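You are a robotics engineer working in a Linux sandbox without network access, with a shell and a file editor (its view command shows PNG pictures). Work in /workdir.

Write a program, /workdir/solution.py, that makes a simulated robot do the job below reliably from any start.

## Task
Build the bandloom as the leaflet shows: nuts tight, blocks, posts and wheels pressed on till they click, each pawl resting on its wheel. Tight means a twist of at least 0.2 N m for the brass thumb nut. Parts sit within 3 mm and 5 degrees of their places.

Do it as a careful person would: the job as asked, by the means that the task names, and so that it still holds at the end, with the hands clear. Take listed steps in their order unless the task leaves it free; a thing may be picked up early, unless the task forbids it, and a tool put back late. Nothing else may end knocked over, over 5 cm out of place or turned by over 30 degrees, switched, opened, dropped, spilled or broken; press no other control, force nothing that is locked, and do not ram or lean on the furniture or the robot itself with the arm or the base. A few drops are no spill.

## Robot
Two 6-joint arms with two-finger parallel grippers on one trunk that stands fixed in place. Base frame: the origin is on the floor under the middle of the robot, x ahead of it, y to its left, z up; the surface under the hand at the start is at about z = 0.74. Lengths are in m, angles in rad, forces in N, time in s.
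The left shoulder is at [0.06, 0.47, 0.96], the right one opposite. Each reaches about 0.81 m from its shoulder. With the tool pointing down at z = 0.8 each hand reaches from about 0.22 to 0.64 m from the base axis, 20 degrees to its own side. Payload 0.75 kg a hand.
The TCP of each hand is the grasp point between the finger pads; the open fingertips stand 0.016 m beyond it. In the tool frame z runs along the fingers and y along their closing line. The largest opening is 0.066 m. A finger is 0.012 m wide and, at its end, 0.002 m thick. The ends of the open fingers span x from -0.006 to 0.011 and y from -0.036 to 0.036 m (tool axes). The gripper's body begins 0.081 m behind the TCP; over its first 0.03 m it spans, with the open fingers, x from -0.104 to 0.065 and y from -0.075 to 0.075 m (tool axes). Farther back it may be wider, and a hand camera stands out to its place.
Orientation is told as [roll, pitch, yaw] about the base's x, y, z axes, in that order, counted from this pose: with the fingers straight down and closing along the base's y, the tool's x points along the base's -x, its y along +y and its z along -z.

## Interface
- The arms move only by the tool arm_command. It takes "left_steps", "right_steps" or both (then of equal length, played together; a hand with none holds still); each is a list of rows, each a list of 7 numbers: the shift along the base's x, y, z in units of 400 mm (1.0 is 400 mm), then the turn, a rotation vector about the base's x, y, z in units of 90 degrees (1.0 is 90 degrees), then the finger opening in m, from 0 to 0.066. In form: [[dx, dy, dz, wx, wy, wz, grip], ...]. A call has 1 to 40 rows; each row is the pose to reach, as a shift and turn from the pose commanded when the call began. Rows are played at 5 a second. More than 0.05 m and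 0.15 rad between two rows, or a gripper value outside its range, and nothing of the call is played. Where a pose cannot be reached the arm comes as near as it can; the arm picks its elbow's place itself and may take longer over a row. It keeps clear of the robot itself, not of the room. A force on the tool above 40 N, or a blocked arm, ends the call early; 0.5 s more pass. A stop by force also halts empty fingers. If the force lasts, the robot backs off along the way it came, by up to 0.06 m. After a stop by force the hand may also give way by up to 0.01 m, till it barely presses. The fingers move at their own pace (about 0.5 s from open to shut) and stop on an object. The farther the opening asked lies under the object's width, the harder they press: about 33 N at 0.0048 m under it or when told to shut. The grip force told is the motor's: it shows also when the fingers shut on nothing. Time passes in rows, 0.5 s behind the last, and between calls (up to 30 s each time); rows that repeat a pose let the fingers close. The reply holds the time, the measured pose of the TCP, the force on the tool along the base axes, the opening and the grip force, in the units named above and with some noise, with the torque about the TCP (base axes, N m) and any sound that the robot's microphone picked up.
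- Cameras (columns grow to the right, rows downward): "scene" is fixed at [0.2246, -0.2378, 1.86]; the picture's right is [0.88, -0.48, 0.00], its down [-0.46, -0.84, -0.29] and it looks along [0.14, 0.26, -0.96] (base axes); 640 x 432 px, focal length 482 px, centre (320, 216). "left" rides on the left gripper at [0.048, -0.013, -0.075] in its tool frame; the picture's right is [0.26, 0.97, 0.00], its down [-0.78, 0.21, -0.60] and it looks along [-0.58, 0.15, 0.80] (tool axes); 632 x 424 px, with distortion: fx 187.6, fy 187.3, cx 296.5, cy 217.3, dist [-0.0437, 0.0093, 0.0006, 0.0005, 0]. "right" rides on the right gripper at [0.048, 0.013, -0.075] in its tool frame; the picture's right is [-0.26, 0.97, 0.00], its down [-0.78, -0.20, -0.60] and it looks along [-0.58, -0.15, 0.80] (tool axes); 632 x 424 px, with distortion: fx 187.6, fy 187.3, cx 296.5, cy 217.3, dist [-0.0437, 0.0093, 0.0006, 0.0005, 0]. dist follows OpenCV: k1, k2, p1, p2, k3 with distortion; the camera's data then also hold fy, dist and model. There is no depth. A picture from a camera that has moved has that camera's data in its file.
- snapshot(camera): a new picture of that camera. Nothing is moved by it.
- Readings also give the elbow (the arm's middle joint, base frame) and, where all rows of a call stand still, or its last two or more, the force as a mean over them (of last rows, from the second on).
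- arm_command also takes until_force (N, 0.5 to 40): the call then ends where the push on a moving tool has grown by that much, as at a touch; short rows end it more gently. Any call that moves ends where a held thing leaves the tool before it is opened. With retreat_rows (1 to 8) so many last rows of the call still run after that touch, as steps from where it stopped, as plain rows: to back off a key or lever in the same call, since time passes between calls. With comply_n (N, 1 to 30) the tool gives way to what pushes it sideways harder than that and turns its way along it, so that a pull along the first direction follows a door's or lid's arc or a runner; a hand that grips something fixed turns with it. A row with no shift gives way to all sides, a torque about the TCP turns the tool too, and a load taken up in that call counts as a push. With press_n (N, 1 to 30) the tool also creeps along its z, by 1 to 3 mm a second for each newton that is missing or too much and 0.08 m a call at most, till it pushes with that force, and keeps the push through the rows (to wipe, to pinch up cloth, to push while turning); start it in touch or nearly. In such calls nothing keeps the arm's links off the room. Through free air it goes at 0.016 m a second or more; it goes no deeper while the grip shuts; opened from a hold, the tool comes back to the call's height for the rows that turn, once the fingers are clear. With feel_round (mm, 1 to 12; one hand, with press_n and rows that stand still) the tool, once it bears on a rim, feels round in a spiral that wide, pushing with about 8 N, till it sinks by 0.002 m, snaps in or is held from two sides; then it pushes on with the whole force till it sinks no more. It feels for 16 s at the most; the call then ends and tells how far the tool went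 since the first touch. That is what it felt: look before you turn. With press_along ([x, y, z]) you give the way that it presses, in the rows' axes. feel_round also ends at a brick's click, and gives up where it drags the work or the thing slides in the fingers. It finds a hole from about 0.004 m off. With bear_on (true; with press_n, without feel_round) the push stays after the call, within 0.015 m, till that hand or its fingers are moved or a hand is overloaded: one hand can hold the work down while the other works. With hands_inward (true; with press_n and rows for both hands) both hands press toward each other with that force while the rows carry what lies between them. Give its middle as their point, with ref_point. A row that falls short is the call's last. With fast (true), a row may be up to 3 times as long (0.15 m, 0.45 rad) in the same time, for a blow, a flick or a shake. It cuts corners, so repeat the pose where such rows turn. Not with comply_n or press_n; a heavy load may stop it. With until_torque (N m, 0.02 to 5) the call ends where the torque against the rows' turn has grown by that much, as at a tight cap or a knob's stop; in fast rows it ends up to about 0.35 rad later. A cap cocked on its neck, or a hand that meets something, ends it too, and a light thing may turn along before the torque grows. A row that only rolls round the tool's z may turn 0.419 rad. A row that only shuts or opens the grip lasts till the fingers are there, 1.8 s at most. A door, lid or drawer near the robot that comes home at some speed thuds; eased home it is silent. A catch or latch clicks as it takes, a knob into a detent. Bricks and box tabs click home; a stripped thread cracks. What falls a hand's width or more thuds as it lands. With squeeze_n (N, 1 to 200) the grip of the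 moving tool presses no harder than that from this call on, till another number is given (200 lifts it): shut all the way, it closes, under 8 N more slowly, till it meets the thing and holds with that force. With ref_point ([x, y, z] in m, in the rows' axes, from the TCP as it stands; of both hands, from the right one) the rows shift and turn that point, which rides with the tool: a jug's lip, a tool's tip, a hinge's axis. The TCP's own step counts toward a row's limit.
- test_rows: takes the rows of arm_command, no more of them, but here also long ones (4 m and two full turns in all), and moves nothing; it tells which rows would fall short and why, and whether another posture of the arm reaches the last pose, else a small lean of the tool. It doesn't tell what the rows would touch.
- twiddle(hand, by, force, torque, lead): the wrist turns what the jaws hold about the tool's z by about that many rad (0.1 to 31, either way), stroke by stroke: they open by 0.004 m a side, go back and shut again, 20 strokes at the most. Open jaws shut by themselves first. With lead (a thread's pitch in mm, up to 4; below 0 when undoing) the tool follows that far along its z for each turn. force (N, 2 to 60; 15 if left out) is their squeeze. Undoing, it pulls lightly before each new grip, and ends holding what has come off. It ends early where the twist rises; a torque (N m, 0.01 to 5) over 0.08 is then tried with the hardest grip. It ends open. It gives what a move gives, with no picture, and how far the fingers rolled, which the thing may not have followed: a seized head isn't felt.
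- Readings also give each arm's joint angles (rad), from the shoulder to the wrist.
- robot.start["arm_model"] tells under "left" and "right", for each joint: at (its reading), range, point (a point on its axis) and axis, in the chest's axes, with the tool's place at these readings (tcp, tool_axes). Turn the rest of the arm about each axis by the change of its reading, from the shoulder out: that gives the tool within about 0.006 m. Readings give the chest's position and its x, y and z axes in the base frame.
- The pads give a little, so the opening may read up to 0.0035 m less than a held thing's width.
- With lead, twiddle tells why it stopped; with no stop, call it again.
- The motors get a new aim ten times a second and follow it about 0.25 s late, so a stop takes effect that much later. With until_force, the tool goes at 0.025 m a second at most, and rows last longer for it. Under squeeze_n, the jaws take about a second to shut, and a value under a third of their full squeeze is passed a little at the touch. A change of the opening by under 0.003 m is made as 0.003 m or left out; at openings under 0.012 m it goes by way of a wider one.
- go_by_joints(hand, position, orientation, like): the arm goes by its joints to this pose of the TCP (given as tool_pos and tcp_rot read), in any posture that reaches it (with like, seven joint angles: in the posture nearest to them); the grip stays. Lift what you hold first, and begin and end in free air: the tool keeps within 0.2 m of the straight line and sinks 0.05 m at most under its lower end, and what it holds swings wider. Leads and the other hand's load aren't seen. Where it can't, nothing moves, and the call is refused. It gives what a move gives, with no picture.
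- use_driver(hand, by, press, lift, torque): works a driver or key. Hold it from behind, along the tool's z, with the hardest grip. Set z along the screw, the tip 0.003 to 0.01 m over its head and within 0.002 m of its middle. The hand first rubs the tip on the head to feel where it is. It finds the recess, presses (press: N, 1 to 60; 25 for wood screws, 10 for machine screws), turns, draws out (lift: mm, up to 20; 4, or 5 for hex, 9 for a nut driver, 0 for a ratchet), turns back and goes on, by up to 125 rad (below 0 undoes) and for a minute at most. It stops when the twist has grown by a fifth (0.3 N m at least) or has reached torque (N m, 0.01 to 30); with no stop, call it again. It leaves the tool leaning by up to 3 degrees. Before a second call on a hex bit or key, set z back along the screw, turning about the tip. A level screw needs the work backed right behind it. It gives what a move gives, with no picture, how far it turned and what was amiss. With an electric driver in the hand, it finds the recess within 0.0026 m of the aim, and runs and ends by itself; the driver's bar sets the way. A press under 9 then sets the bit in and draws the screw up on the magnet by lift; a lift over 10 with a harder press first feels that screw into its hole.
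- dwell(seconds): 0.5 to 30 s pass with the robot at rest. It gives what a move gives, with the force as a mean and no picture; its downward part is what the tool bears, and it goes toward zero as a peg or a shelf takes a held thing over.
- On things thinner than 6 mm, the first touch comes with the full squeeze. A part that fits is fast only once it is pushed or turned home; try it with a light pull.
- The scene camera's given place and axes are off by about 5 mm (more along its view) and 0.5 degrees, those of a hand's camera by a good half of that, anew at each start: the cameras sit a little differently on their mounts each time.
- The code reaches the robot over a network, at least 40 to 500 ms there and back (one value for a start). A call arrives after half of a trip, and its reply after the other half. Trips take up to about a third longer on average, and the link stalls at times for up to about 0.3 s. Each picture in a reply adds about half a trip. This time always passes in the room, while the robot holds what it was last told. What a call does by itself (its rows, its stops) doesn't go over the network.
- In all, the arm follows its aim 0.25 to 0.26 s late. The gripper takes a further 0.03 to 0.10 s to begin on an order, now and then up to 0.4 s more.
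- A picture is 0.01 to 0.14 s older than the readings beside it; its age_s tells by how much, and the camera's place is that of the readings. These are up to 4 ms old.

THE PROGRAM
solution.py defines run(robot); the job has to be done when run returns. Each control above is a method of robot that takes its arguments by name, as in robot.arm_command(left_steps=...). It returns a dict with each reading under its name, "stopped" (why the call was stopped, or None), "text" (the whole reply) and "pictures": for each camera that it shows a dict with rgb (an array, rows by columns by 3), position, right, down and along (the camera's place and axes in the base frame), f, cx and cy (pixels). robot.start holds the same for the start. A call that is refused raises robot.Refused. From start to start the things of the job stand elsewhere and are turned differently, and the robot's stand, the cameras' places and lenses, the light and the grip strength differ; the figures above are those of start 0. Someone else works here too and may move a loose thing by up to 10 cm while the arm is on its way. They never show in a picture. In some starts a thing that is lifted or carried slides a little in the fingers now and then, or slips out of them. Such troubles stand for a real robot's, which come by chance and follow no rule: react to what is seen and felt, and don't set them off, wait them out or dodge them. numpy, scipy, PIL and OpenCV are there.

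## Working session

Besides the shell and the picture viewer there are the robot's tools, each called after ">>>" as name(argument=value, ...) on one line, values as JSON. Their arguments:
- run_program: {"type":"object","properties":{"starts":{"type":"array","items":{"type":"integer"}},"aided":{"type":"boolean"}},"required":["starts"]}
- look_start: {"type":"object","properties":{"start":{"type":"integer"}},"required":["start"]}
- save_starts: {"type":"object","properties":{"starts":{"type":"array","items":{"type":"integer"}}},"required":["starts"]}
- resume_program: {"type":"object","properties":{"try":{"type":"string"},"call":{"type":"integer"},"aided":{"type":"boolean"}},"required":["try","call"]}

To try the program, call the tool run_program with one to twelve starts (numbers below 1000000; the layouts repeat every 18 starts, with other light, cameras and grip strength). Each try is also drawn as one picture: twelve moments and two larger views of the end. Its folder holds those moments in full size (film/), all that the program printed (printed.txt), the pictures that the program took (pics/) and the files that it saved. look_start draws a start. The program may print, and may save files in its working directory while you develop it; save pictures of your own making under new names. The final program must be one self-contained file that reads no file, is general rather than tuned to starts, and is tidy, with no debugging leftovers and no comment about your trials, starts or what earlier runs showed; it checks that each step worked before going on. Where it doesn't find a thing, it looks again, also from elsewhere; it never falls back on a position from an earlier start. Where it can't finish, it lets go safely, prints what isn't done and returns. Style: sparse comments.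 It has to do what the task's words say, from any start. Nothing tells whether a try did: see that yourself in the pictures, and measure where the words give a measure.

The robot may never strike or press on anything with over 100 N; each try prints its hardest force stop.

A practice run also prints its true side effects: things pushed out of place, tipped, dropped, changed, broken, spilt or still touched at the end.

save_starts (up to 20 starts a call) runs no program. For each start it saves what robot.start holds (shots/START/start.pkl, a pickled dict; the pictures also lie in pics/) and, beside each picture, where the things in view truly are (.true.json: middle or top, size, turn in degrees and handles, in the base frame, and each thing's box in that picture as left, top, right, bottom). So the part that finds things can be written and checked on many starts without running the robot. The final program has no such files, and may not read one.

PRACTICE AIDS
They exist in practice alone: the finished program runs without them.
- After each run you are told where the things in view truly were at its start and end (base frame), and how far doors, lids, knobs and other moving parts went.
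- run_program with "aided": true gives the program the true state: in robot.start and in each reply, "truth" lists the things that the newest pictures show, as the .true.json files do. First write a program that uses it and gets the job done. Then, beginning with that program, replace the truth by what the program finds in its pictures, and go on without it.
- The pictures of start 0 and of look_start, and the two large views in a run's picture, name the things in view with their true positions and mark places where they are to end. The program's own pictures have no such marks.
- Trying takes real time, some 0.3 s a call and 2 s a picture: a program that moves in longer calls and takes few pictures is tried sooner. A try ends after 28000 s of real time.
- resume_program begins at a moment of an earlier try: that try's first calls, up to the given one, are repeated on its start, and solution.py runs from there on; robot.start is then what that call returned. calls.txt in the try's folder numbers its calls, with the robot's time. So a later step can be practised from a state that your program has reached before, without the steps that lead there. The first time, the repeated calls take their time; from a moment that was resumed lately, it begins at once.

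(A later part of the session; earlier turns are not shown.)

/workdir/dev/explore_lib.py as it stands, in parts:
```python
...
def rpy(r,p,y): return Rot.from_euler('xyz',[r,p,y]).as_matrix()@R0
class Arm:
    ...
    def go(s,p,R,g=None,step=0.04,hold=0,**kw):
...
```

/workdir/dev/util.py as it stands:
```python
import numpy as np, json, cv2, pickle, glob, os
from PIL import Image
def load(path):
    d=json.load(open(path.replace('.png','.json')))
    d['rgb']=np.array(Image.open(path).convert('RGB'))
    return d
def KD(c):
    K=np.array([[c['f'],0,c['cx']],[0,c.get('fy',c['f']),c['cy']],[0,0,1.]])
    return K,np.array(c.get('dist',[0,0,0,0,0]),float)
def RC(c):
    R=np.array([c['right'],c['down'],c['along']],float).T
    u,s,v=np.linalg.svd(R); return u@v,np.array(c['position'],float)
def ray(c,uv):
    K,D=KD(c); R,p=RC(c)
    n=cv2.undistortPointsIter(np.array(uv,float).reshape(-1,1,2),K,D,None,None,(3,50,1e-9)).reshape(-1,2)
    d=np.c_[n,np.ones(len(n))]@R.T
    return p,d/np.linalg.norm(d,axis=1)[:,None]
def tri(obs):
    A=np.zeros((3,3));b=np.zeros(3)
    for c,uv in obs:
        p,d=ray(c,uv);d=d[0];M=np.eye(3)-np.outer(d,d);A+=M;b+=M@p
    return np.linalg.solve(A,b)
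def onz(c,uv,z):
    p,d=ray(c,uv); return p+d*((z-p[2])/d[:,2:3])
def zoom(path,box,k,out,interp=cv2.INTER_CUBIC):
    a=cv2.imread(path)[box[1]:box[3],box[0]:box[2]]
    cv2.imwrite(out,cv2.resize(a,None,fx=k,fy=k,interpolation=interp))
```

View /workdir/pics/m.png

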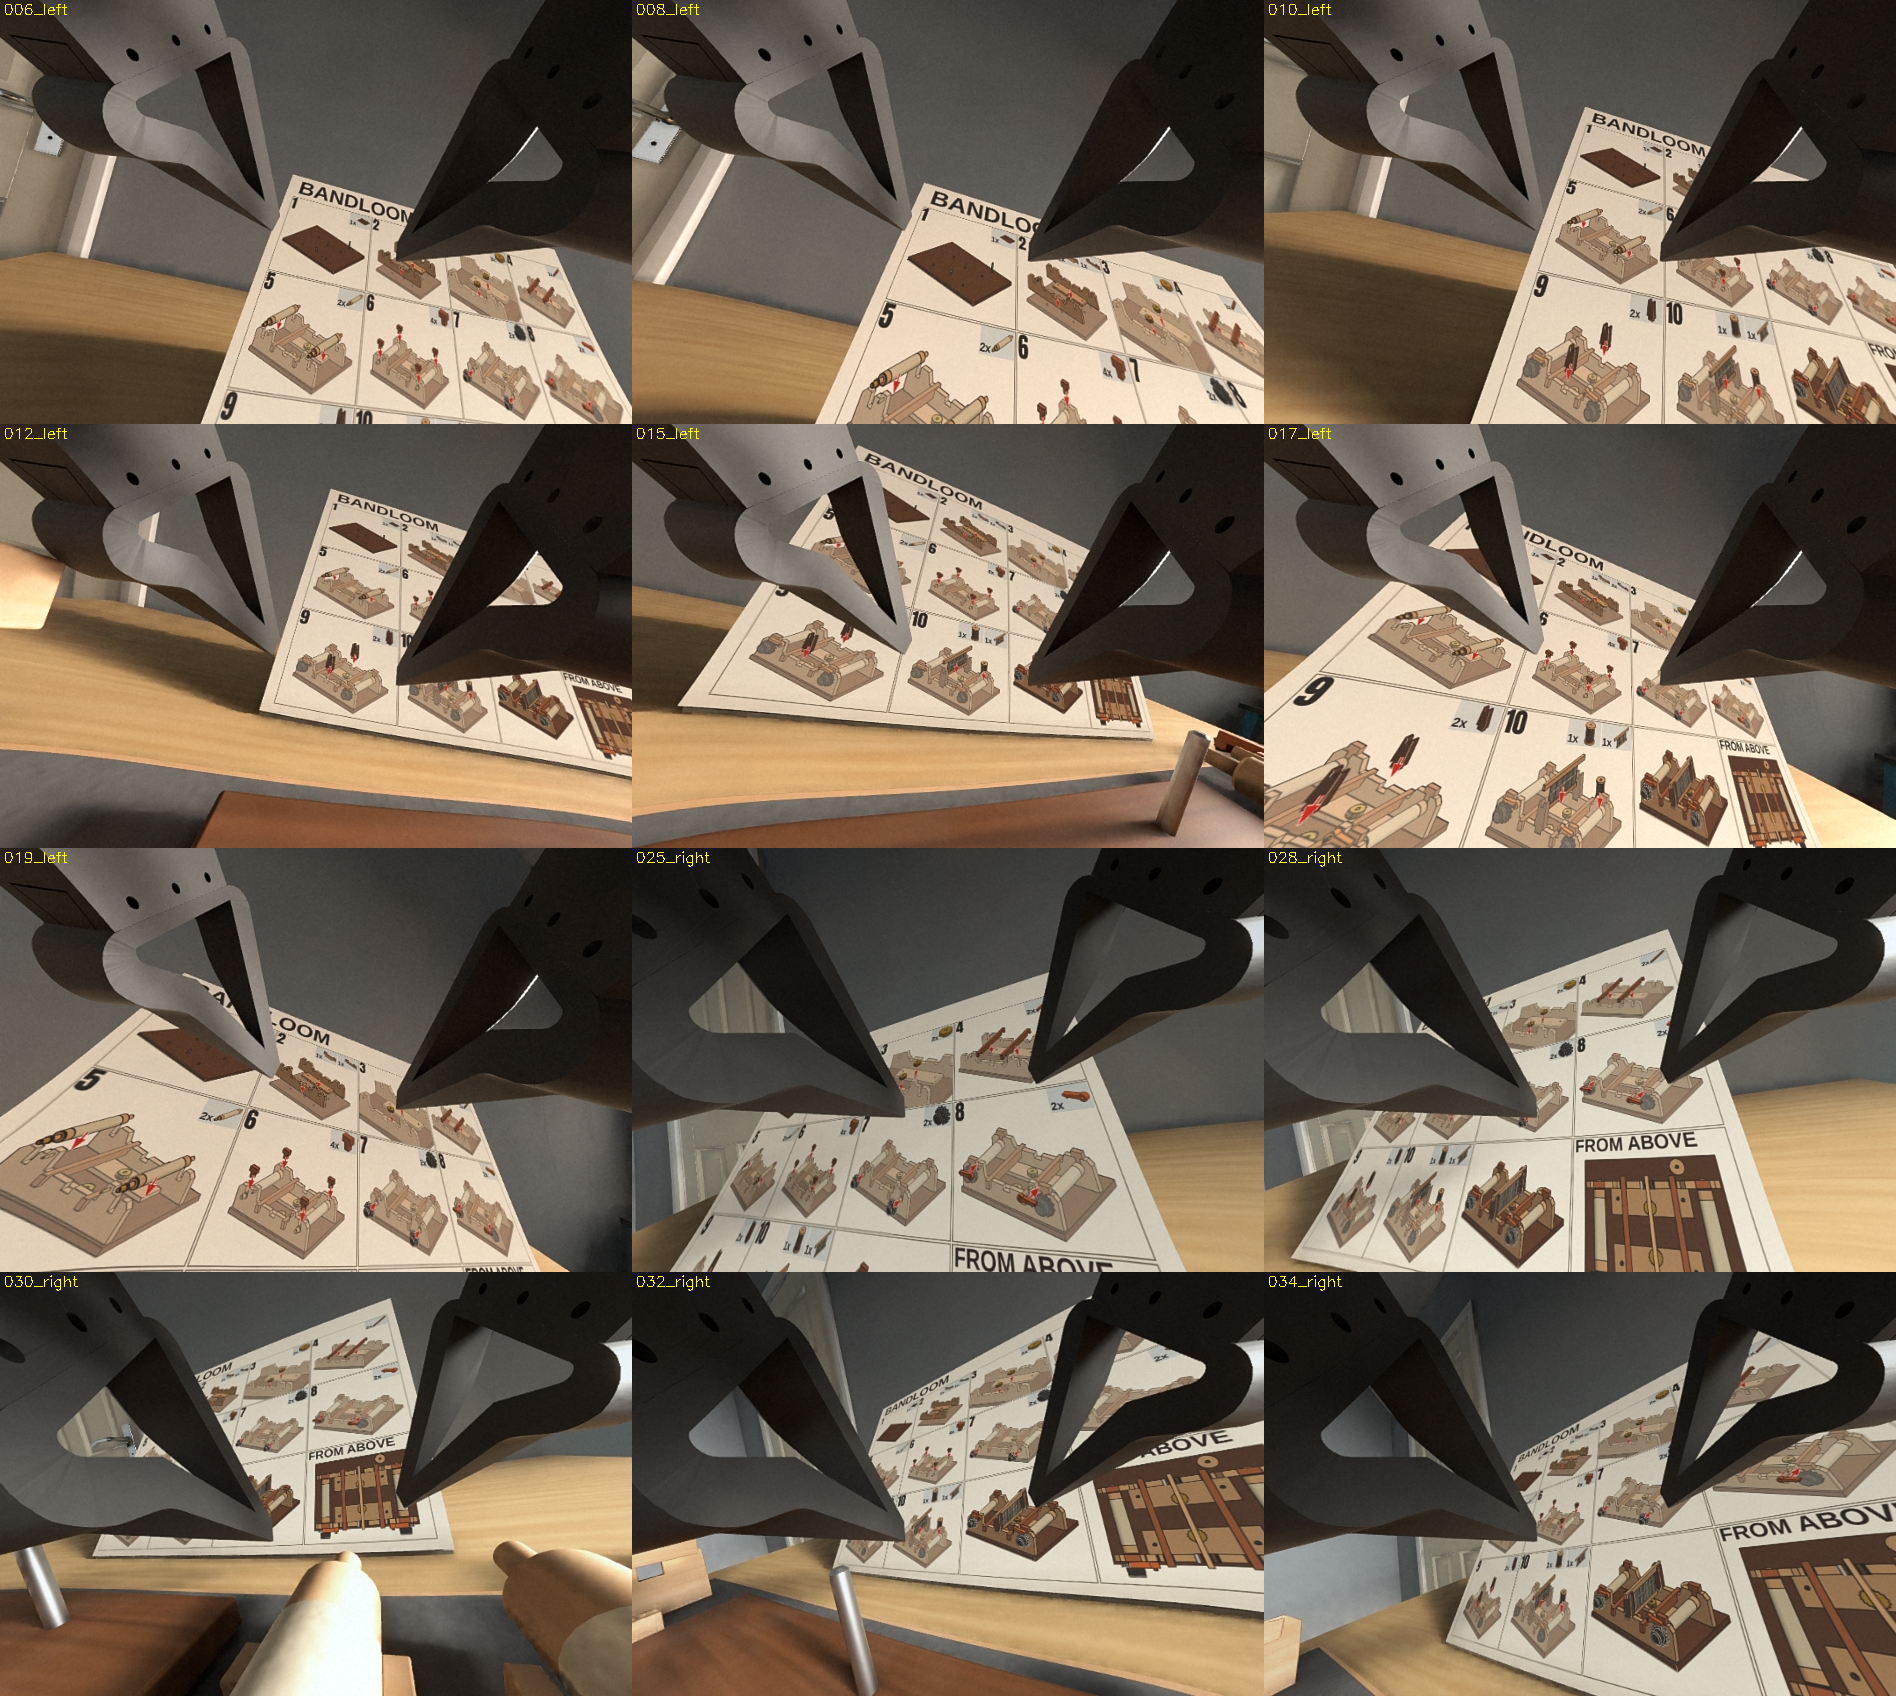

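```bash
cd /workdir/dev; python3 -c "
from util import *
P='../runs/003_start0/pics/'
def o(n,u,v): return (load(P+n+'.png'),(631-u,423-v))
print('TL',tri([o('006_left',293,175),o('008_left',922-632,183),o('010_left',1584-1264,107),o('012_left',331,489-424),o('015_left',858-632,446-424)]))
print('BL',tri([o('012_left',260,710-424),o('015_left',678-632,707-424)]))
print('TR',tri([o('028_right',1668-1264,930-848),o('030_right',390,1298-1272),(load(P+'000_scene.png'),(587,166))]))
print('BR',tri([o('030_right',454,1551-1272),(load(P+'000_scene.png'),(484,232))]))
"
cd ..; cat dev/explore_lib.py > solution.py; cat >> solution.py <<'E'
def run(robot):
    L=Arm(robot,'left');Rr=Arm(robot,'right')
    def go2(A,p,R):
        p=np.array(p);o=A.go(p+[0,0,0.015],R,hold=1)
        robot.snapshot(camera=A.side)
    def pt(y,s,d):
        b=np.array([0.715+0.05*(y-0.05),y,0.765]);u=np.array([0.5,0,0.866]);n=np.array([-0.866,0,0.5])
        return b+u*s+n*d
    Rr.go([0.3,-0.4,1.0],rpy(0,0,0))
    L.go([0.55,0.2,1.0],rpy(0,-0.7,-0.3))
    for y,yaw,pit in [(0.21,-0.25,-0.95),(0.13,-0.4,-1.05),(0.06,-0.55,-1.2)]:
        for s in [0.31,0.27,0.23,0.19,0.15,0.11]:
            go2(L,pt(y,s,0.03),rpy(0,pit-(0.2 if s>0.25 else 0),yaw))
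        L.go([0.6,y,1.0],rpy(0,-0.9,-0.3))
    L.go([0.3,0.4,1.05],rpy(0,0,0))
    Rr.go([0.55,-0.2,1.0],rpy(0,-0.7,0.3))
    for y,yaw,pit in [(-0.13,0.35,-0.95),(-0.06,0.45,-1.05),(0.0,0.55,-1.2)]:
        for s in [0.31,0.27,0.23,0.19,0.15,0.11]:
            go2(Rr,pt(y,s,0.03),rpy(0,pit-(0.2 if s>0.25 else 0),yaw))
        Rr.go([0.6,y,1.0],rpy(0,-0.9,0.4))
    Rr.go([0.2,-0.5,1.05],rpy(0,0,0))
E
```

```text
TL [0.86480927 0.2276654  1.00655194]
BL [0.7224869  0.24160542 0.75009963]
TR [ 0.84352622 -0.17464982  1.00799108]
BR [ 0.71465544 -0.1652625   0.74061507]
```

>>> run_program(starts=[0])

```text
start 0: the program ran to its end; ended at 75 s after 83 calls; force stops 0; side effects: none; picture: runs/004_start0/film.png
truly, at the start (base frame, m): band loom base middle [0.53, 0.092, 0.779], turned -90.0 degrees; eared loom side middle [0.431, 0.501, 0.793], turned 174.0 degrees; plain loom side middle [0.495, 0.367, 0.786], turned 180.0 degrees; notched brace middle [0.559, -0.226, 0.76], turned 0.0 degrees; round warp beam middle [0.558, -0.109, 0.771], turned -90.0 degrees; notched brace middle [0.593, -0.264, 0.76], turned -4.0 degrees; round warp beam middle [0.558, -0.171, 0.771], turned -90.0 degrees; orange pawl middle [0.357, -0.269, 0.755], turned 180.0 degrees; orange pawl middle [0.394, -0.363, 0.752], turned -107.0 degrees; white rigid heddle middle [0.555, 0.289, 0.794], turned -90.0 degrees; yellow weft bobbin middle [0.444, -0.389, 0.755], turned 178.0 degrees; brass thumb nut middle [0.359, 0.233, 0.756], turned 171.0 degrees; brass thumb nut middle [0.311, 0.344, 0.749], turned 175.0 degrees; black ratchet wheel middle [0.313, 0.107, 0.762], turned 105.0 degrees; black ratchet wheel middle [0.334, -0.192, 0.763], turned -144.0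 degrees; bearing block middle [0.38, -0.073, 0.756], turned 170.0 degrees
truly, at the end (base frame, m): band loom base middle [0.53, 0.092, 0.779], turned -90.0 degrees; eared loom side middle [0.431, 0.501, 0.793], turned 174.0 degrees; plain loom side middle [0.495, 0.367, 0.786], turned 180.0 degrees; notched brace middle [0.559, -0.226, 0.76], turned 0.0 degrees; round warp beam middle [0.558, -0.109, 0.771], turned -90.0 degrees; notched brace middle [0.593, -0.264, 0.76], turned -4.0 degrees; round warp beam middle [0.558, -0.171, 0.771], turned -90.0 degrees; orange pawl middle [0.357, -0.269, 0.755], turned 180.0 degrees; orange pawl middle [0.394, -0.363, 0.752], turned -107.0 degrees; white rigid heddle middle [0.555, 0.289, 0.794], turned -90.0 degrees; yellow weft bobbin middle [0.444, -0.389, 0.755], turned 178.0 degrees; brass thumb nut middle [0.359, 0.233, 0.756], turned 171.0 degrees; brass thumb nut middle [0.311, 0.344, 0.749], turned 175.0 degrees; black ratchet wheel middle [0.313, 0.107, 0.762], turned 105.0 degrees; black ratchet wheel middle [0.334, -0.192, 0.763], turned -144.0 degrees; bearing block middle [0.38, -0.073, 0.756], turned 170.0 degrees
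7853 10.9989 -0.4558] F [7.5, 3.4, -2.0] None t 47.8 pics [] real 0.3
right go [ 0.735  -0.13    0.8903] err mm [-109.82  -32.4   -43.66] deg [-3.7988 10.8115 -0.5419] F [6.9, 4.4, -2.5] None t 48.9 pics [] real 0.2
right go [ 0.6  -0.13  1.  ] err mm [-104.3  -29.1  -32.6] deg [-4.0178  9.871  -0.6027] F [3.8, 3.4, -0.9] None t 50.7 pics [] real 0.4
right go [ 0.8385 -0.06    1.0635] err mm [-127.52  -33.    -34.56] deg [-4.669  11.288  -0.2825] F [-4.6, -2.0, -0.1] None t 52.8 pics [] real 0.5
right go [ 0.8185 -0.06    1.0288] err mm [-127.02  -36.9   -59.22] deg [-5.9638 13.0245 -0.6061] F [9.1, 6.8, 0.2] None t 54.1 pics [] real 0.3
right go [ 0.7985 -0.06    0.9942] err mm [-127.92  -38.8   -38.38] deg [-4.6413 11.2377 -0.8544] F [-5.3, -3.9, -0.3] None t 55.5 pics [] real 0.3
right go [ 0.7785 -0.06    0.9595] err mm [-127.12  -38.9   -55.34] deg [-5.722  12.1884 -0.5921] F [8.5, 6.3, -1.5] None t 56.7 pics [] real 0.2
right go [ 0.7585 -0.06    0.9249] err mm [-130.52  -37.7   -53.9 ] deg [-5.7466 12.0498 -0.5704] F [6.8, 5.1, -2.4] None t 57.9 pics [] real 0.2
right go [ 0.7385 -0.06    0.8903] err mm [-130.02  -37.2   -50.06] deg [-5.7589 11.917  -0.6628] F [6.9, 5.4, -3.0] None t 59.0 pics [] real 0.2
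right go [ 0.6  -0.06  1.  ] err mm [-126.7  -33.5  -43.5] deg [-4.9711 11.3354 -0.5467] F [3.5, 4.7, -1.7] None t 60.8 pics [] real 0.4
right go [0.8415 0.     1.0635] err mm [-141.92  -37.2   -42.76] deg [-6.3445 12.0833 -0.4727] F [-3.0, -1.9, 0.9] None t 62.9 pics [] real 0.4
right go [0.8215 0.     1.0288] err mm [-137.82  -39.7   -66.02] deg [-7.75   13.5228 -0.8273] F [10.0, 6.5, -0.3] None t 64.2 pics [] real 0.3
right go [0.8015 0.     0.9942] err mm [-141.12  -41.2   -54.78] deg [-6.8758 12.9709 -1.0619] F [-2.7, -2.8, -1.7] None t 65.6 pics [] real 0.3
right go [0.7815 0.     0.9595] err mm [-140.62  -39.6   -57.14] deg [-7.4084 12.9935 -0.756 ] F [9.6, 6.4, -2.0] None t 66.7 pics [] real 0.2
right go [0.7615 0.     0.9249] err mm [-141.12  -40.3   -57.3 ] deg [-7.3847 12.8741 -0.9706] F [6.4, 6.2, -3.2] None t 67.9 pics [] real 0.2
right go [0.7415 0.     0.8903] err mm [-142.12  -44.6   -54.76] deg [-7.2264 12.6347 -1.0844] F [4.8, 4.1, -3.3] None t 69.1 pics [] real 0.3
right go [0.6 0.  1. ] err mm [-140.6  -40.3  -50.5] deg [-6.1045 12.723  -0.9127] F [2.8, 1.7, -2.4] None t 71.1 pics [] real 0.4
right go [ 0.2  -0.5   1.05] err mm [-143.1  -35.3  -27.9] deg [ 0.3654 11.9144 -1.3369] F [-2.2, 1.0, -1.9] None t 75.2 pics [] real 0.8
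```

```bash
cd /workdir; head -30 runs/004_start0/printed.txt | cut -c1-150; cat > dev/leaf.py <<'E'
from util import *
import sys
files=sorted(glob.glob('../runs/003_start0/pics/0*_[lr]*.png')+glob.glob('../runs/004_start0/pics/0*_[lr]*.png')+sum([glob.glob(a+'/pics/0*_[lr]*.png') for a in sys.argv[1:]],[]))
BL=np.array([0.7225,0.2416,0.745]);u=np.array([-0.03,-1,0.]);u/=np.linalg.norm(u);v=np.array([0.5,0,0.866]);v-=u*(u@v);v/=np.linalg.norm(v)
S=1500
Wd,H=int(0.46*S),int(0.35*S)
def proj(c,P):
    K,D=KD(c);R,p=RC(c);X=(P-p)@R;z=np.maximum(X[...,2],1e-3);x=X[...,0]/z;y=X[...,1]/z;r2=np.minimum(x*x+y*y,6);k=1+D[0]*r2+D[1]*r2*r2
    return np.stack([K[0,0]*(x*k+2*D[2]*x*y+D[3]*(r2+2*x*x))+K[0,2],K[1,1]*(y*k+D[2]*(r2+2*y*y)+2*D[3]*x*y)+K[1,2]],-1)
def grid(Hm,w,h,k=1):
    gx,gy=np.meshgrid(np.arange(w)/k,np.arange(h)/k);q=np.stack([gx,gy,np.ones_like(gx)],-1)@Hm.T;q=q[...,:2]/q[...,2:]
    return BL+u*((q[...,:1])/S-0.025)+v*(0.325-q[...,1:]/S)
def warp(c,Hm,k=1):
    m=proj(c,grid(Hm,Wd*k,H*k,k)).astype(np.float32)
    return cv2.remap(c['rgb'],m[...,0],m[...,1],cv2.INTER_CUBIC),m
cs=[load(f) for f in files]
fm={}
for side in ('left','right'):
    st=np.array([c['rgb'].max(2) for c,f in zip(cs,files) if side in f]); 
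    fm[side]=cv2.dilate(((np.percentile(st,90,axis=0)<150)&(np.arange(424)[:,None]>140)).astype(np.uint8),np.ones((5,5)))
ref=cv2.cvtColor(warp(load('../runs/003_start0/pics/040_scene.png'),np.eye(3))[0],cv2.COLOR_RGB2GRAY)
sift=cv2.SIFT_create(contrastThreshold=0.02)
kr,dr=sift.detectAndCompute(ref,None);pr=np.array([k.pt for k in kr])
best=np.zeros((H*3,Wd*3));out=np.zeros((H*3,Wd*3,3),np.uint8)
for c,f in zip(cs,files):
    Hm=np.eye(3);ok=True;F=fm['left' if 'left' in f else 'right']
    for it in range(2):
        w,m=warp(c,Hm);val=cv2.remap(1-F,m[...,0],m[...,1],cv2.INTER_NEAREST)
        g=cv2.GaussianBlur(cv2.cvtColor(w,cv2.COLOR_RGB2GRAY),(0,0),1.5)
        k,d=sift.detectAndCompute(g,val)
        if d is None or len(k)<8: ok=False;break
        p=np.array([a.pt for a in k]);D=np.linalg.norm(d[:,None]-dr[None],axis=2)+1e3*(np.linalg.norm(p[:,None]-pr[None],axis=2)>(60 if it==0 else 12))
        j=D.argmin(1);s=D.min(1)<350
        if s.sum()<8: ok=False;break
        h,inl=cv2.findHomography(pr[j[s]],p[s],cv2.RANSAC,3)
        if h is None or inl.sum()<10: ok=False;break
        Hm=Hm@h
    if not ok: continue
    w,m=warp(c,Hm,3);val=cv2.remap(1-F,m[...,0],m[...,1],cv2.INTER_NEAREST)
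    a=np.gradient(m,axis=0);b=np.gradient(m,axis=1);E=(a*a).sum(-1);G=(b*b).sum(-1);Fq=(a*b).sum(-1)
    res=np.sqrt(np.maximum((E+G)/2-np.sqrt((E-G)**2/4+Fq**2),0))*val*(res0:=1)
    res[res>1.5]=0
    s=res>best;out[s]=(w[s]*(235/np.percentile(w[val>0],85,axis=0))).clip(0,255);best[s]=res[s]
cv2.imwrite('../pics/leaflet.png',out[...,::-1]);print(out.shape)
E
cd dev; python3 leaf.py
```

```text
right go [ 0.3 -0.4  1. ] err mm [2.4 3.3 3.6] deg [ 0.5158  0.1138 -0.1724] F [3.1, 1.7, 0.6] None t 2.0 pics [] real 0.4
left go [0.55 0.2  1.  ] err mm [-4.5 -2.6  6. ] deg [-0.8321  0.4315 -0.0862] F [0.8, -0.6, 0.7] None t 3.8 pics [] real 0.4
left go [0.852  0.21   1.0635] err mm [-99.62  -5.2  -28.76] deg [ 2.0852  9.4053 -1.6747] F [-6.2, 1.8, 0.1] None t 5.7 pics [] real 0.4
left go [0.832  0.21   1.0288] err mm [-98.92  -0.2  -43.42] deg [ 2.6319 10.0314 -1.4714] F [12.4, -5.4, 0.3] None t 7.2 pics [] real 0.3
left go [0.812  0.21   0.9942] err mm [-102.32    1.5   -27.68] deg [ 1.8196  9.296  -1.386 ] F [-10.3, 5.6, -2.3] None t 8.5 pics [] real 0.3
left go [0.792  0.21   0.9595] err mm [-101.52    0.8   -41.34] deg [ 2.5006 10.0076 -1.7031] F [9.8, -4.4, -1.5] None t 9.7 pics [] real 0.2
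left go [0.772  0.21   0.9249] err mm [-103.22    2.1   -39.2 ] deg [ 2.4906 10.0101 -1.5888] F [8.5, -3.7, -2.2] None t 10.9 pics [] real 0.2
left go [0.752  0.21   0.8903] err mm [-103.32    1.8   -35.76] deg [ 2.5185  9.8246 -1.5021] F [7.3, -2.9, -2.7] None t 12.1 pics [] real 0.2
left go [0.6  0.21 1.  ] err mm [-98.    0.4 -30.6] deg [ 2.4657  8.8368 -1.5781] F [4.7, -3.1, -1.6] None t 14.0 pics [] real 0.4
left go [0.848  0.13   1.0635] err mm [-112.82   -2.4   -35.16] deg [ 3.8376  9.7015 -1.5932] F [-5.7, 3.1, -0.3] None t 16.3 pics [] real 0.5
left go [0.828  0.13   1.0288] err mm [-109.02    2.    -49.12] deg [ 4.6604 10.3439 -1.2228] F [12.6, -5.0, -0.8] None t 17.7 pics [] real 0.3
left go [0.808  0.13   0.9942] err mm [-113.02    3.5   -41.68] deg [ 4.0224 10.1829 -1.2108] F [-5.9, 3.5, -1.6] None t 19.1 pics [] real 0.3
left go [0.788  0.13   0.9595] err mm [-112.82    1.7   -48.34] deg [ 4.4971 10.2905 -1.3707] F [10.6, -5.9, -1.9] None t 20.3 pics [] real 0.2
left go [0.768  0.13   0.9249] err mm [-114.72    2.5   -46.4 ] deg [ 4.5453 10.2068 -1.3914] F [8.7, -4.8, -2.0] None t 21.4 pics [] real 0.2
left go [0.748  0.13   0.8903] err mm [-114.52    4.9   -43.36] deg [ 4.4282 10.133  -1.3708] F [7.0, -3.6, -2.6] None t 22.6 pics [] real 0.3
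left go [0.6  0.13 1.  ] err mm [-108.5    2.2  -32.4] deg [ 3.0888  9.4793 -1.7145] F [5.0, -4.3, -0.2] None t 24.4 pics [] real 0.4
left go [0.8445 0.06   1.0635] err mm [-124.02    2.3   -48.66] deg [ 6.3706 10.5444 -1.0675] F [5.4, -3.0, -2.6] None t 26.7 pics [] real 0.5
left go [0.8245 0.06   1.0288] err mm [-120.22    7.5   -53.12] deg [ 6.3014 10.7871 -0.7687] F [11.2, -7.5, -0.4] None t 28.1 pics [] real 0.3
left go [0.8045 0.06   0.9942] err mm [-123.92    6.2   -53.08] deg [ 6.2922 11.129  -0.8647] F [0.1, 0.0, -2.4] None t 29.4 pics [] real 0.3
left go [0.7845 0.06   0.9595] err mm [-126.92    6.7   -51.74] deg [ 6.5208 10.7213 -1.0535] F [9.6, -6.0, -1.9] None t 30.6 pics [] real 0.2
left go [0.7645 0.06   0.9249] err mm [-126.92    6.3   -49.3 ] deg [ 6.51   10.7278 -0.9394] F [7.4, -5.6, -1.7] None t 31.8 pics [] real 0.2
left go [0.7445 0.06   0.8903] err mm [-123.72    8.8   -42.56] deg [ 5.8763 10.5087 -0.5249] F [2.3, -2.7, -4.0] None t 33.3 pics [] real 0.3
left go [0.6  0.06 1.  ] err mm [-121.1    3.5  -41.4] deg [ 4.1439 10.4003 -0.9706] F [4.4, -4.9, 0.0] None t 35.1 pics [] real 0.3
left go [0.3  0.4  1.05] err mm [-123.6    4.5  -23. ] deg [-0.6764  9.569  -0.0569] F [2.3, -0.7, 2.3] None t 38.1 pics [] real 0.6
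right go [ 0.55 -0.2   1.  ] err mm [-4.2 -2.  -4.7] deg [0.1109 1.293  0.2291] F [-4.5, -3.1, -1.5] None t 40.5 pics [] real 0.5
right go [ 0.835  -0.13    1.0635] err mm [-107.72  -21.5   -39.76] deg [-3.6125 10.9998 -0.0808] F [-3.5, -1.6, 1.1] None t 42.6 pics [] real 0.4
right go [ 0.815  -0.13    1.0288] err mm [-101.32  -27.4   -46.22] deg [-3.7701 10.7609 -0.4788] F [10.7, 4.9, -0.1] None t 44.1 pics [] real 0.3
right go [ 0.795  -0.13    0.9942] err mm [-106.12  -29.1   -32.98] deg [-2.7995  9.7058 -0.4461] F [-4.5, -2.4, 0.5] None t 45.4 pics [] real 0.3
right go [ 0.775  -0.13    0.9595] err mm [-106.92  -29.2   -47.54] deg [-3.7219 10.9001 -0.2984] F [9.1, 4.5, -2.4] None t 46.6 pics [] real 0.2
right go [ 0.755  -0.13    0.9249] err mm [-108.52  -29.4   -47.7 ] deg [-3.7853 10.9989 -0.4558] F [7.5, 3.4, -2.0] None t 47.8 pics [] real 0.3bash:  1101 Killed                     python3 leaf.py
```

View /workdir/pics/leaflet.png

```text
The path /workdir/pics/leaflet.png does not exist. Please provide a valid path.
```

```bash
cd /workdir; cat > dev/explore_lib.py <<'E'
import numpy as np, pickle, time
from scipy.spatial.transform import Rotation as Rot
R0=np.diag([-1.,1,-1])
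np.set_printoptions(precision=4,suppress=True,linewidth=200)
def rpy(r,p,y): return Rot.from_euler('xyz',[r,p,y]).as_matrix()@R0
def Rz(a): c,s=np.cos(a),np.sin(a);return np.array([[c,-s,0],[s,c,0],[0,0,1.]])
def Ry(a): c,s=np.cos(a),np.sin(a);return np.array([[c,0,s],[0,1.,0],[-s,0,c]])
def Rx(a): c,s=np.cos(a),np.sin(a);return np.array([[1.,0,0],[0,c,-s],[0,s,c]])
LO=np.array([-3.05,-1.815,0.035,-3.05,-1.83,-3.05]);HI=np.array([3.05,1.22,3.1,3.05,2.199,3.05])
UP=np.hypot(.06,.3);BEND=np.arctan2(.06,.3)
def sh(side): return np.array([0.06,0.47 if side=='left' else -0.47,0.96])
def fk(side,q):
    A=Rz(q[0])@Ry(q[1]);B=A@Ry(q[2]);R=B@Rz(q[3])@Ry(q[4])@Rz(q[5])
    return sh(side)+A@[.06,0,.3]+B[:,2]*.3+R[:,2]*.2,R
def ik(side,p,R):
    w=p-0.2*R[:,2]-sh(side);r=np.hypot(w[0],w[1]);d=np.linalg.norm(w)
    if d>0.597 or d<0.15: return None
    e=np.arccos((d*d-UP*UP-.09)/(2*UP*.3))
    q=np.zeros(6);q[0]=np.arctan2(w[1],w[0]);q[2]=e+BEND
    q[1]=np.arctan2(r,w[2])-np.arctan2(.3*np.sin(e),UP+.3*np.cos(e))-BEND
    M=(Rz(q[0])@Ry(q[1]+q[2])).T@R
    q[4]=np.arccos(M[2,2]);q[3]=np.arctan2(M[1,2],M[0,2]);q[5]=np.arctan2(M[2,1],-M[2,0])
    if abs(q[3])>2.2: q[4]*=-1;q[3]-=np.pi*np.sign(q[3]);q[5]-=np.pi*np.sign(q[5])
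    return q if (q>LO+.03).all() and (q<HI-.03).all() else None
LOG=[]
class Arm:
    def __init__(s,robot,side):
        s.r=robot;s.side=side;s.last=robot.start
        s.p,s.R=s.meas();s.g=0.066
    def meas(s): return np.array(s.last[s.side+'_tool_pos']),rpy(*s.last[s.side+'_tcp_rot'])
    def q(s):
        q=np.array(s.last[s.side+'_joint angles'])[[0,1,3,4,5,6]]
        return q*([-1,1,1,-1,1,-1] if s.side=='left' else 1)
    def go(s,p,R,g=None,step=0.04,hold=0,quiet=True,**kw):
        g=s.g if g is None else g
        p=np.array(p,float)
        if ik(s.side,p,R) is None: print('unreachable',p);return None
        d=p-s.p;w=Rot.from_matrix(R@s.R.T).as_rotvec()
        n=int(max(1,np.ceil(np.linalg.norm(d)/step),np.ceil(np.linalg.norm(w)/0.14)))
        rows=[list(d*k/n/0.4)+list(w*k/n/(np.pi/2))+[g] for k in range(1,n+1)]
        rows+=[rows[-1]]*hold
        o=s.r.arm_command(**{s.side+'_steps':rows},**kw)
        s.p=p;s.R=R;s.g=g;s.last=o
        e=np.array(o[s.side+'_tool_pos'])-s.p;er=Rot.from_matrix(rpy(*o[s.side+'_tcp_rot'])@R.T).as_rotvec()
        LOG.append((s.side,p,R,{k:v for k,v in o.items() if k!='pictures'}))
        if not quiet or o['stopped'] or np.linalg.norm(e)>0.04: print(s.side,'go',s.p,'err mm',e*1000,'deg',np.degrees(er),'F',o[s.side+'_contact_force'],o['stopped'],'t',o['clock'])
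        return o
    def go2(s,p,R,**kw):
        p=np.array(p,float)
        if s.go(p+[0,0,0.012],R,**kw) is None: return None
        e=p-s.meas()[0]
        if np.linalg.norm(e)>0.004: s.go(s.p+e,R,**kw)
        return s.last
    def snap(s): return s.r.snapshot(camera=s.side)
def savelog(): pickle.dump(LOG,open('log.pkl','wb'))
HAND=np.array([[0,.036,.016],[0,-.036,.016]]+[[x,y,z] for x in(-.104,.065) for y in (-.075,.075) for z in(-.081,-.12)]+[[.07,0,-.06]])
def low(p,R): return (p+HAND@R.T)[:,2].min()
E
cat dev/explore_lib.py > solution.py; cat >> solution.py <<'E'
def run(robot):
    L=Arm(robot,'left');Rr=Arm(robot,'right')
    def pt(y,s,d):
        b=np.array([0.718+0.03*(y-0.05),y,0.745]);u=np.array([0.46,0,0.888]);n=np.array([-0.888,0,0.46])
        return b+u*s+n*d
    Rr.go([0.3,-0.4,1.0],rpy(0,0,0))
    for A,ys in((L,(0.2,0.13,0.07)),(Rr,(-0.135,-0.07,-0.01))):
        for y in ys:
            yaw=np.arctan2(y-sh(A.side)[1],0.72)*0.8
            A.go([0.6,y,1.0],rpy(0,-0.9,yaw))
            for s in [0.30,0.27,0.23,0.19,0.15,0.115]:
                for d in np.arange(0.028,0.1,0.005):
                    c=[pit for pit in np.arange(-0.7,-1.5,-0.05) if ik(A.side,pt(y,s,d)+[0,0,0.02],rpy(0,pit,yaw)) is not None and ik(A.side,pt(y,s,d),rpy(0,pit,yaw)) is not None]
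                    if c: break
                if not c: continue
                pit=c[min(1,len(c)-1)]
                print(y,s,d,pit)
                A.go2(pt(y,s,d),rpy(0,pit,yaw));A.snap()
        A.go([0.6,y,1.0],rpy(0,-0.9,yaw))
        A.go([0.3,sh(A.side)[1],1.05],rpy(0,0,0))
    savelog()
E
sed -i 's/D=np.linalg.norm(d\[:,None\]-dr\[None\],axis=2)/D=np.sqrt(np.maximum((d*d).sum(1)[:,None]+(dr*dr).sum(1)[None]-2*d@dr.T,0))/' dev/leaf.py
sed -i "s#+glob.glob('../runs/004_start0/pics/0\*_\[lr\]\*.png')##" dev/leaf.py
```

```text
(no output)
```

>>> run_program(starts=[0])

```text
start 0: the program ran to its end; ended at 73 s after 77 calls; force stops 0; side effects: none; picture: runs/005_start0/film.png
truly, at the start (base frame, m): band loom base middle [0.53, 0.092, 0.779], turned -90.0 degrees; eared loom side middle [0.431, 0.501, 0.793], turned 174.0 degrees; plain loom side middle [0.495, 0.367, 0.786], turned 180.0 degrees; notched brace middle [0.559, -0.226, 0.76], turned 0.0 degrees; round warp beam middle [0.558, -0.109, 0.771], turned -90.0 degrees; notched brace middle [0.593, -0.264, 0.76], turned -4.0 degrees; round warp beam middle [0.558, -0.171, 0.771], turned -90.0 degrees; orange pawl middle [0.357, -0.269, 0.755], turned 180.0 degrees; orange pawl middle [0.394, -0.363, 0.752], turned -107.0 degrees; white rigid heddle middle [0.555, 0.289, 0.794], turned -90.0 degrees; yellow weft bobbin middle [0.444, -0.389, 0.755], turned 178.0 degrees; brass thumb nut middle [0.359, 0.233, 0.756], turned 171.0 degrees; brass thumb nut middle [0.311, 0.344, 0.749], turned 175.0 degrees; black ratchet wheel middle [0.313, 0.107, 0.762], turned 105.0 degrees; black ratchet wheel middle [0.334, -0.192, 0.763], turned -144.0 degrees; bearing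 block middle [0.38, -0.073, 0.756], turned 170.0 degrees
truly, at the end (base frame, m): band loom base middle [0.53, 0.092, 0.779], turned -90.0 degrees; eared loom side middle [0.431, 0.501, 0.793], turned 174.0 degrees; plain loom side middle [0.495, 0.367, 0.786], turned 180.0 degrees; notched brace middle [0.559, -0.226, 0.76], turned 0.0 degrees; round warp beam middle [0.558, -0.109, 0.771], turned -90.0 degrees; notched brace middle [0.593, -0.264, 0.76], turned -4.0 degrees; round warp beam middle [0.558, -0.171, 0.771], turned -90.0 degrees; orange pawl middle [0.357, -0.269, 0.755], turned 180.0 degrees; orange pawl middle [0.394, -0.363, 0.752], turned -107.0 degrees; white rigid heddle middle [0.555, 0.289, 0.794], turned -90.0 degrees; yellow weft bobbin middle [0.444, -0.389, 0.755], turned 178.0 degrees; brass thumb nut middle [0.359, 0.233, 0.756], turned 171.0 degrees; brass thumb nut middle [0.311, 0.344, 0.749], turned 175.0 degrees; black ratchet wheel middle [0.313, 0.107, 0.762], turned 105.0 degrees; black ratchet wheel middle [0.334, -0.192, 0.763], turned -144.0 degrees; bearing block middle [0.38, -0.073, 0.756], turned 170.0 degrees
 0.028 -1.0500000000000003
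left go [0.7666 0.2    0.9031] err mm [30.664  0.    32.32 ] deg [ -5.7696 -18.0695  -1.2514] F [3.7, 0.3, -7.2] None t 14.7
left go [0.736  0.2    0.8588] err mm [29.528  4.4   35.04 ] deg [ -5.3025 -17.6712  -0.8658] F [9.9, -3.5, -3.4] None t 16.4
0.2 0.115 0.028 -0.9000000000000001
left go [0.7505 0.2    0.872 ] err mm [21.164 -0.3   34.2  ] deg [ -6.5495 -20.945   -1.3867] F [-1.6, -0.8, 0.6] None t 17.7
left go [0.7294 0.2003 0.8258] err mm [25.428  5.3   40.1  ] deg [ -6.567  -21.3594  -0.6973] F [6.8, -2.3, -1.5] None t 18.7
left go [0.6  0.13 1.  ] err mm [30.6 -1.2 40. ] deg [ -7.8366 -21.111   -1.012 ] F [4.9, -3.6, -2.5] None t 20.7
0.13 0.27 0.08800000000000001 -1.4500000000000006
left go [0.7665 0.13   1.0372] err mm [12.844  1.2   40.36 ] deg [ -6.8076 -18.8367  -1.225 ] F [-4.2, -4.1, 4.0] None t 22.4
0.13 0.23 0.063 -1.4500000000000006
left go [0.7703 0.13   0.9902] err mm [ 8.544 -2.1   40.08 ] deg [ -6.8183 -18.5894  -1.6779] F [-10.7, 2.3, 2.1] None t 24.7
left go [0.7617 0.1321 0.9381] err mm [11.388 -0.2   51.36 ] deg [ -6.8324 -19.4338  -1.4076] F [2.8, -1.6, 1.4] None t 25.7
0.13 0.19 0.038000000000000006 -1.4500000000000006
left go [0.7741 0.13   0.9432] err mm [-1.156  1.8   45.3  ] deg [ -6.7674 -19.4555  -1.4117] F [2.3, -1.0, 2.1] None t 26.7
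unreachable [0.7752 0.1282 0.8859]
0.13 0.15 0.028 -1.3000000000000005
unreachable [0.7648 0.1207 0.8695]
0.13 0.115 0.028 -1.1500000000000004
unreachable [0.7489 0.1214 0.8352]
0.07 0.23 0.098 -1.4500000000000006
left go [0.7356 0.0675 0.9584] err mm [ 4.248  4.5   44.46 ] deg [ -7.6493 -19.0021  -0.8597] F [-0.4, 2.0, 0.9] None t 33.5
0.07 0.19 0.07300000000000001 -1.4500000000000006
unreachable [0.7418 0.0701 0.9094]
0.07 0.15 0.05800000000000001 -1.3500000000000005
unreachable [0.7342 0.067  0.8739]
0.07 0.115 0.053000000000000005 -1.2500000000000004
unreachable [0.7194 0.0605 0.8515]
left go [0.3  0.47 1.05] err mm [-1.4  3.4 51.3] deg [ -1.1909 -20.0528  -0.2106] F [0.8, -1.7, -2.6] None t 42.0
-0.135 0.27 0.07800000000000001 -1.4500000000000006
-0.135 0.23 0.048 -1.4500000000000006
-0.135 0.19 0.028 -1.4000000000000006
-0.135 0.15 0.028 -1.2000000000000004
-0.135 0.115 0.028 -1.0500000000000003
-0.07 0.23 0.09300000000000001 -1.4500000000000006
-0.07 0.19 0.068 -1.4500000000000006
-0.07 0.15 0.05800000000000001 -1.3000000000000005
-0.07 0.115 0.048 -1.3000000000000005
-0.01 0.15 0.098 -1.4000000000000006
-0.01 0.115 0.09300000000000001 -1.2500000000000004
```

```bash
cd /workdir; head -12 runs/005_start0/printed.txt | cut -c1-150; ls runs/005_start0; cd dev; python3 -c "
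from explore_lib import *
L=pickle.load(open('../runs/005_start0/log.pkl','rb'))
for side,p,R,o in L[:10]:
    q=np.array(o[side+'_joint angles'])[[0,1,3,4,5,6]]*([-1,1,1,-1,1,-1] if side=='left' else 1)
    a,b=fk(side,q)
    print(side,ik(side,p,R),q,(a-o[side+'_tool_pos'])*1000,[l for l in o['text'].split('\n') if not l.startswith(('left_','right_','clock','chest'))])
"; timeout 500 python3 leaf.py ../runs/005_start0
```

```text
0.2 0.3 0.07800000000000001 -1.4500000000000006
0.2 0.27 0.053000000000000005 -1.4500000000000006
0.2 0.23 0.028 -1.4500000000000006
0.2 0.19 0.028 -1.2000000000000004
0.2 0.15 0.028 -1.0500000000000003
left go [0.7666 0.2    0.9031] err mm [30.664  0.    32.32 ] deg [ -5.7696 -18.0695  -1.2514] F [3.7, 0.3, -7.2] None t 14.7
left go [0.736  0.2    0.8588] err mm [29.528  4.4   35.04 ] deg [ -5.3025 -17.6712  -0.8658] F [9.9, -3.5, -3.4] None t 16.4
0.2 0.115 0.028 -0.9000000000000001
left go [0.7505 0.2    0.872 ] err mm [21.164 -0.3   34.2  ] deg [ -6.5495 -20.945   -1.3867] F [-1.6, -0.8, 0.6] None t 17.7
left go [0.7294 0.2003 0.8258] err mm [25.428  5.3   40.1  ] deg [ -6.567  -21.3594  -0.6973] F [6.8, -2.3, -1.5] None t 18.7
left go [0.6  0.13 1.  ] err mm [30.6 -1.2 40. ] deg [ -7.8366 -21.111   -1.012 ] F [4.9, -3.6, -2.5] None t 20.7
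0.13 0.27 0.08800000000000001 -1.4500000000000006
calls.txt
film
film.png
log.pkl
pics
printed.txt
solution.py
right [ 0.2838 -0.3395  2.1214  0.      1.3597  0.2838] [ 0.286 -0.33   2.101  0.009  1.37   0.288] [ 0.4756 -0.0411  0.0024] ["right joints allow a turn about the tool's z of: [2.793, -3.316]"]
left [-0.5248  0.373   1.5137  0.4801  0.411  -0.5949] [-0.527  0.372  1.506  0.435  0.424 -0.555] [ 0.6343  0.055  -0.7955] ["left joints allow a turn about the tool's z of: [3.491, -2.443]"]
left [-0.3765  0.9715  0.5869  0.5891  0.1603 -0.5939] [-0.37   1.     0.548  0.353  0.173 -0.358] [0.6326 0.1394 0.1351] ["left joints allow a turn about the tool's z of: [3.491, -2.618]"]
left [-0.3745  0.9508  0.6377  0.7     0.135  -0.7061] [-0.37   1.     0.609  0.459  0.136 -0.463] [ 0.764   0.3186 -0.0161] ["left joints allow a turn about the tool's z of: [3.665, -2.618]"]
left [-0.3712  1.0456  0.5694  0.8279  0.1136 -0.8348] [-0.368  1.047  0.586  0.593  0.099 -0.597] [ 0.4201  0.0473 -0.4862] ["left joints allow a turn about the tool's z of: [3.84, -2.443]"]
left [-0.3689  1.1132  0.5929  1.7426  0.0825 -1.7531] [-0.365  1.134  0.571  1.606  0.054 -1.613] [ 0.2269 -0.1984 -0.4401] ["left joints allow a turn about the tool's z of: [5.061, -1.571]"]
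left [-0.3651  1.1074  0.6194  1.992   0.0849 -2.0027] [-0.365  1.134  0.606  1.995  0.059 -2.009] [ 0.4078 -0.6463 -0.5105] ["left joints allow a turn about the tool's z of: [5.411, -1.047]"]
left [-0.3785  1.0597  0.6561  0.3626  0.2424 -0.386 ] [-0.365  1.134  0.637  1.981  0.061 -1.993] [ 0.3229 -0.3714 -0.6504] ['left hand out of reach, approached as far as the arm can: row 1 (row 1: the arm is stretched; short by 0.014 m and 0.105 rad)', "left joints allow a turn about the tool's z of: [5.236, -1.396]"]
left [-0.3872  0.9905  0.8337  0.6678  0.1512 -0.6986] [-0.365  1.127  0.648  1.993  0.063 -1.998] [ 0.2272 -0.379  -0.1371] ['left hand out of reach, approached as far as the arm can: row 1 (row 1: the arm is stretched; short by 0.017 m and 0.0 rad)', "left joints allow a turn about the tool's z of: [5.411, -1.222]"]
left [-0.3881  1.0409  0.7221  0.2642  0.3419 -0.3   ] [-0.365  1.122  0.661  1.967  0.058 -1.981] [ 0.4793 -0.4721 -0.1565] ['left hand out of reach, approached as far as the arm can: row 1 (row 1: the arm is stretched; short by 0.01 m and 0.052 rad)', "left joints allow a turn about the tool's z of: [5.061, -1.396]"]
(1575, 2070, 3)
```

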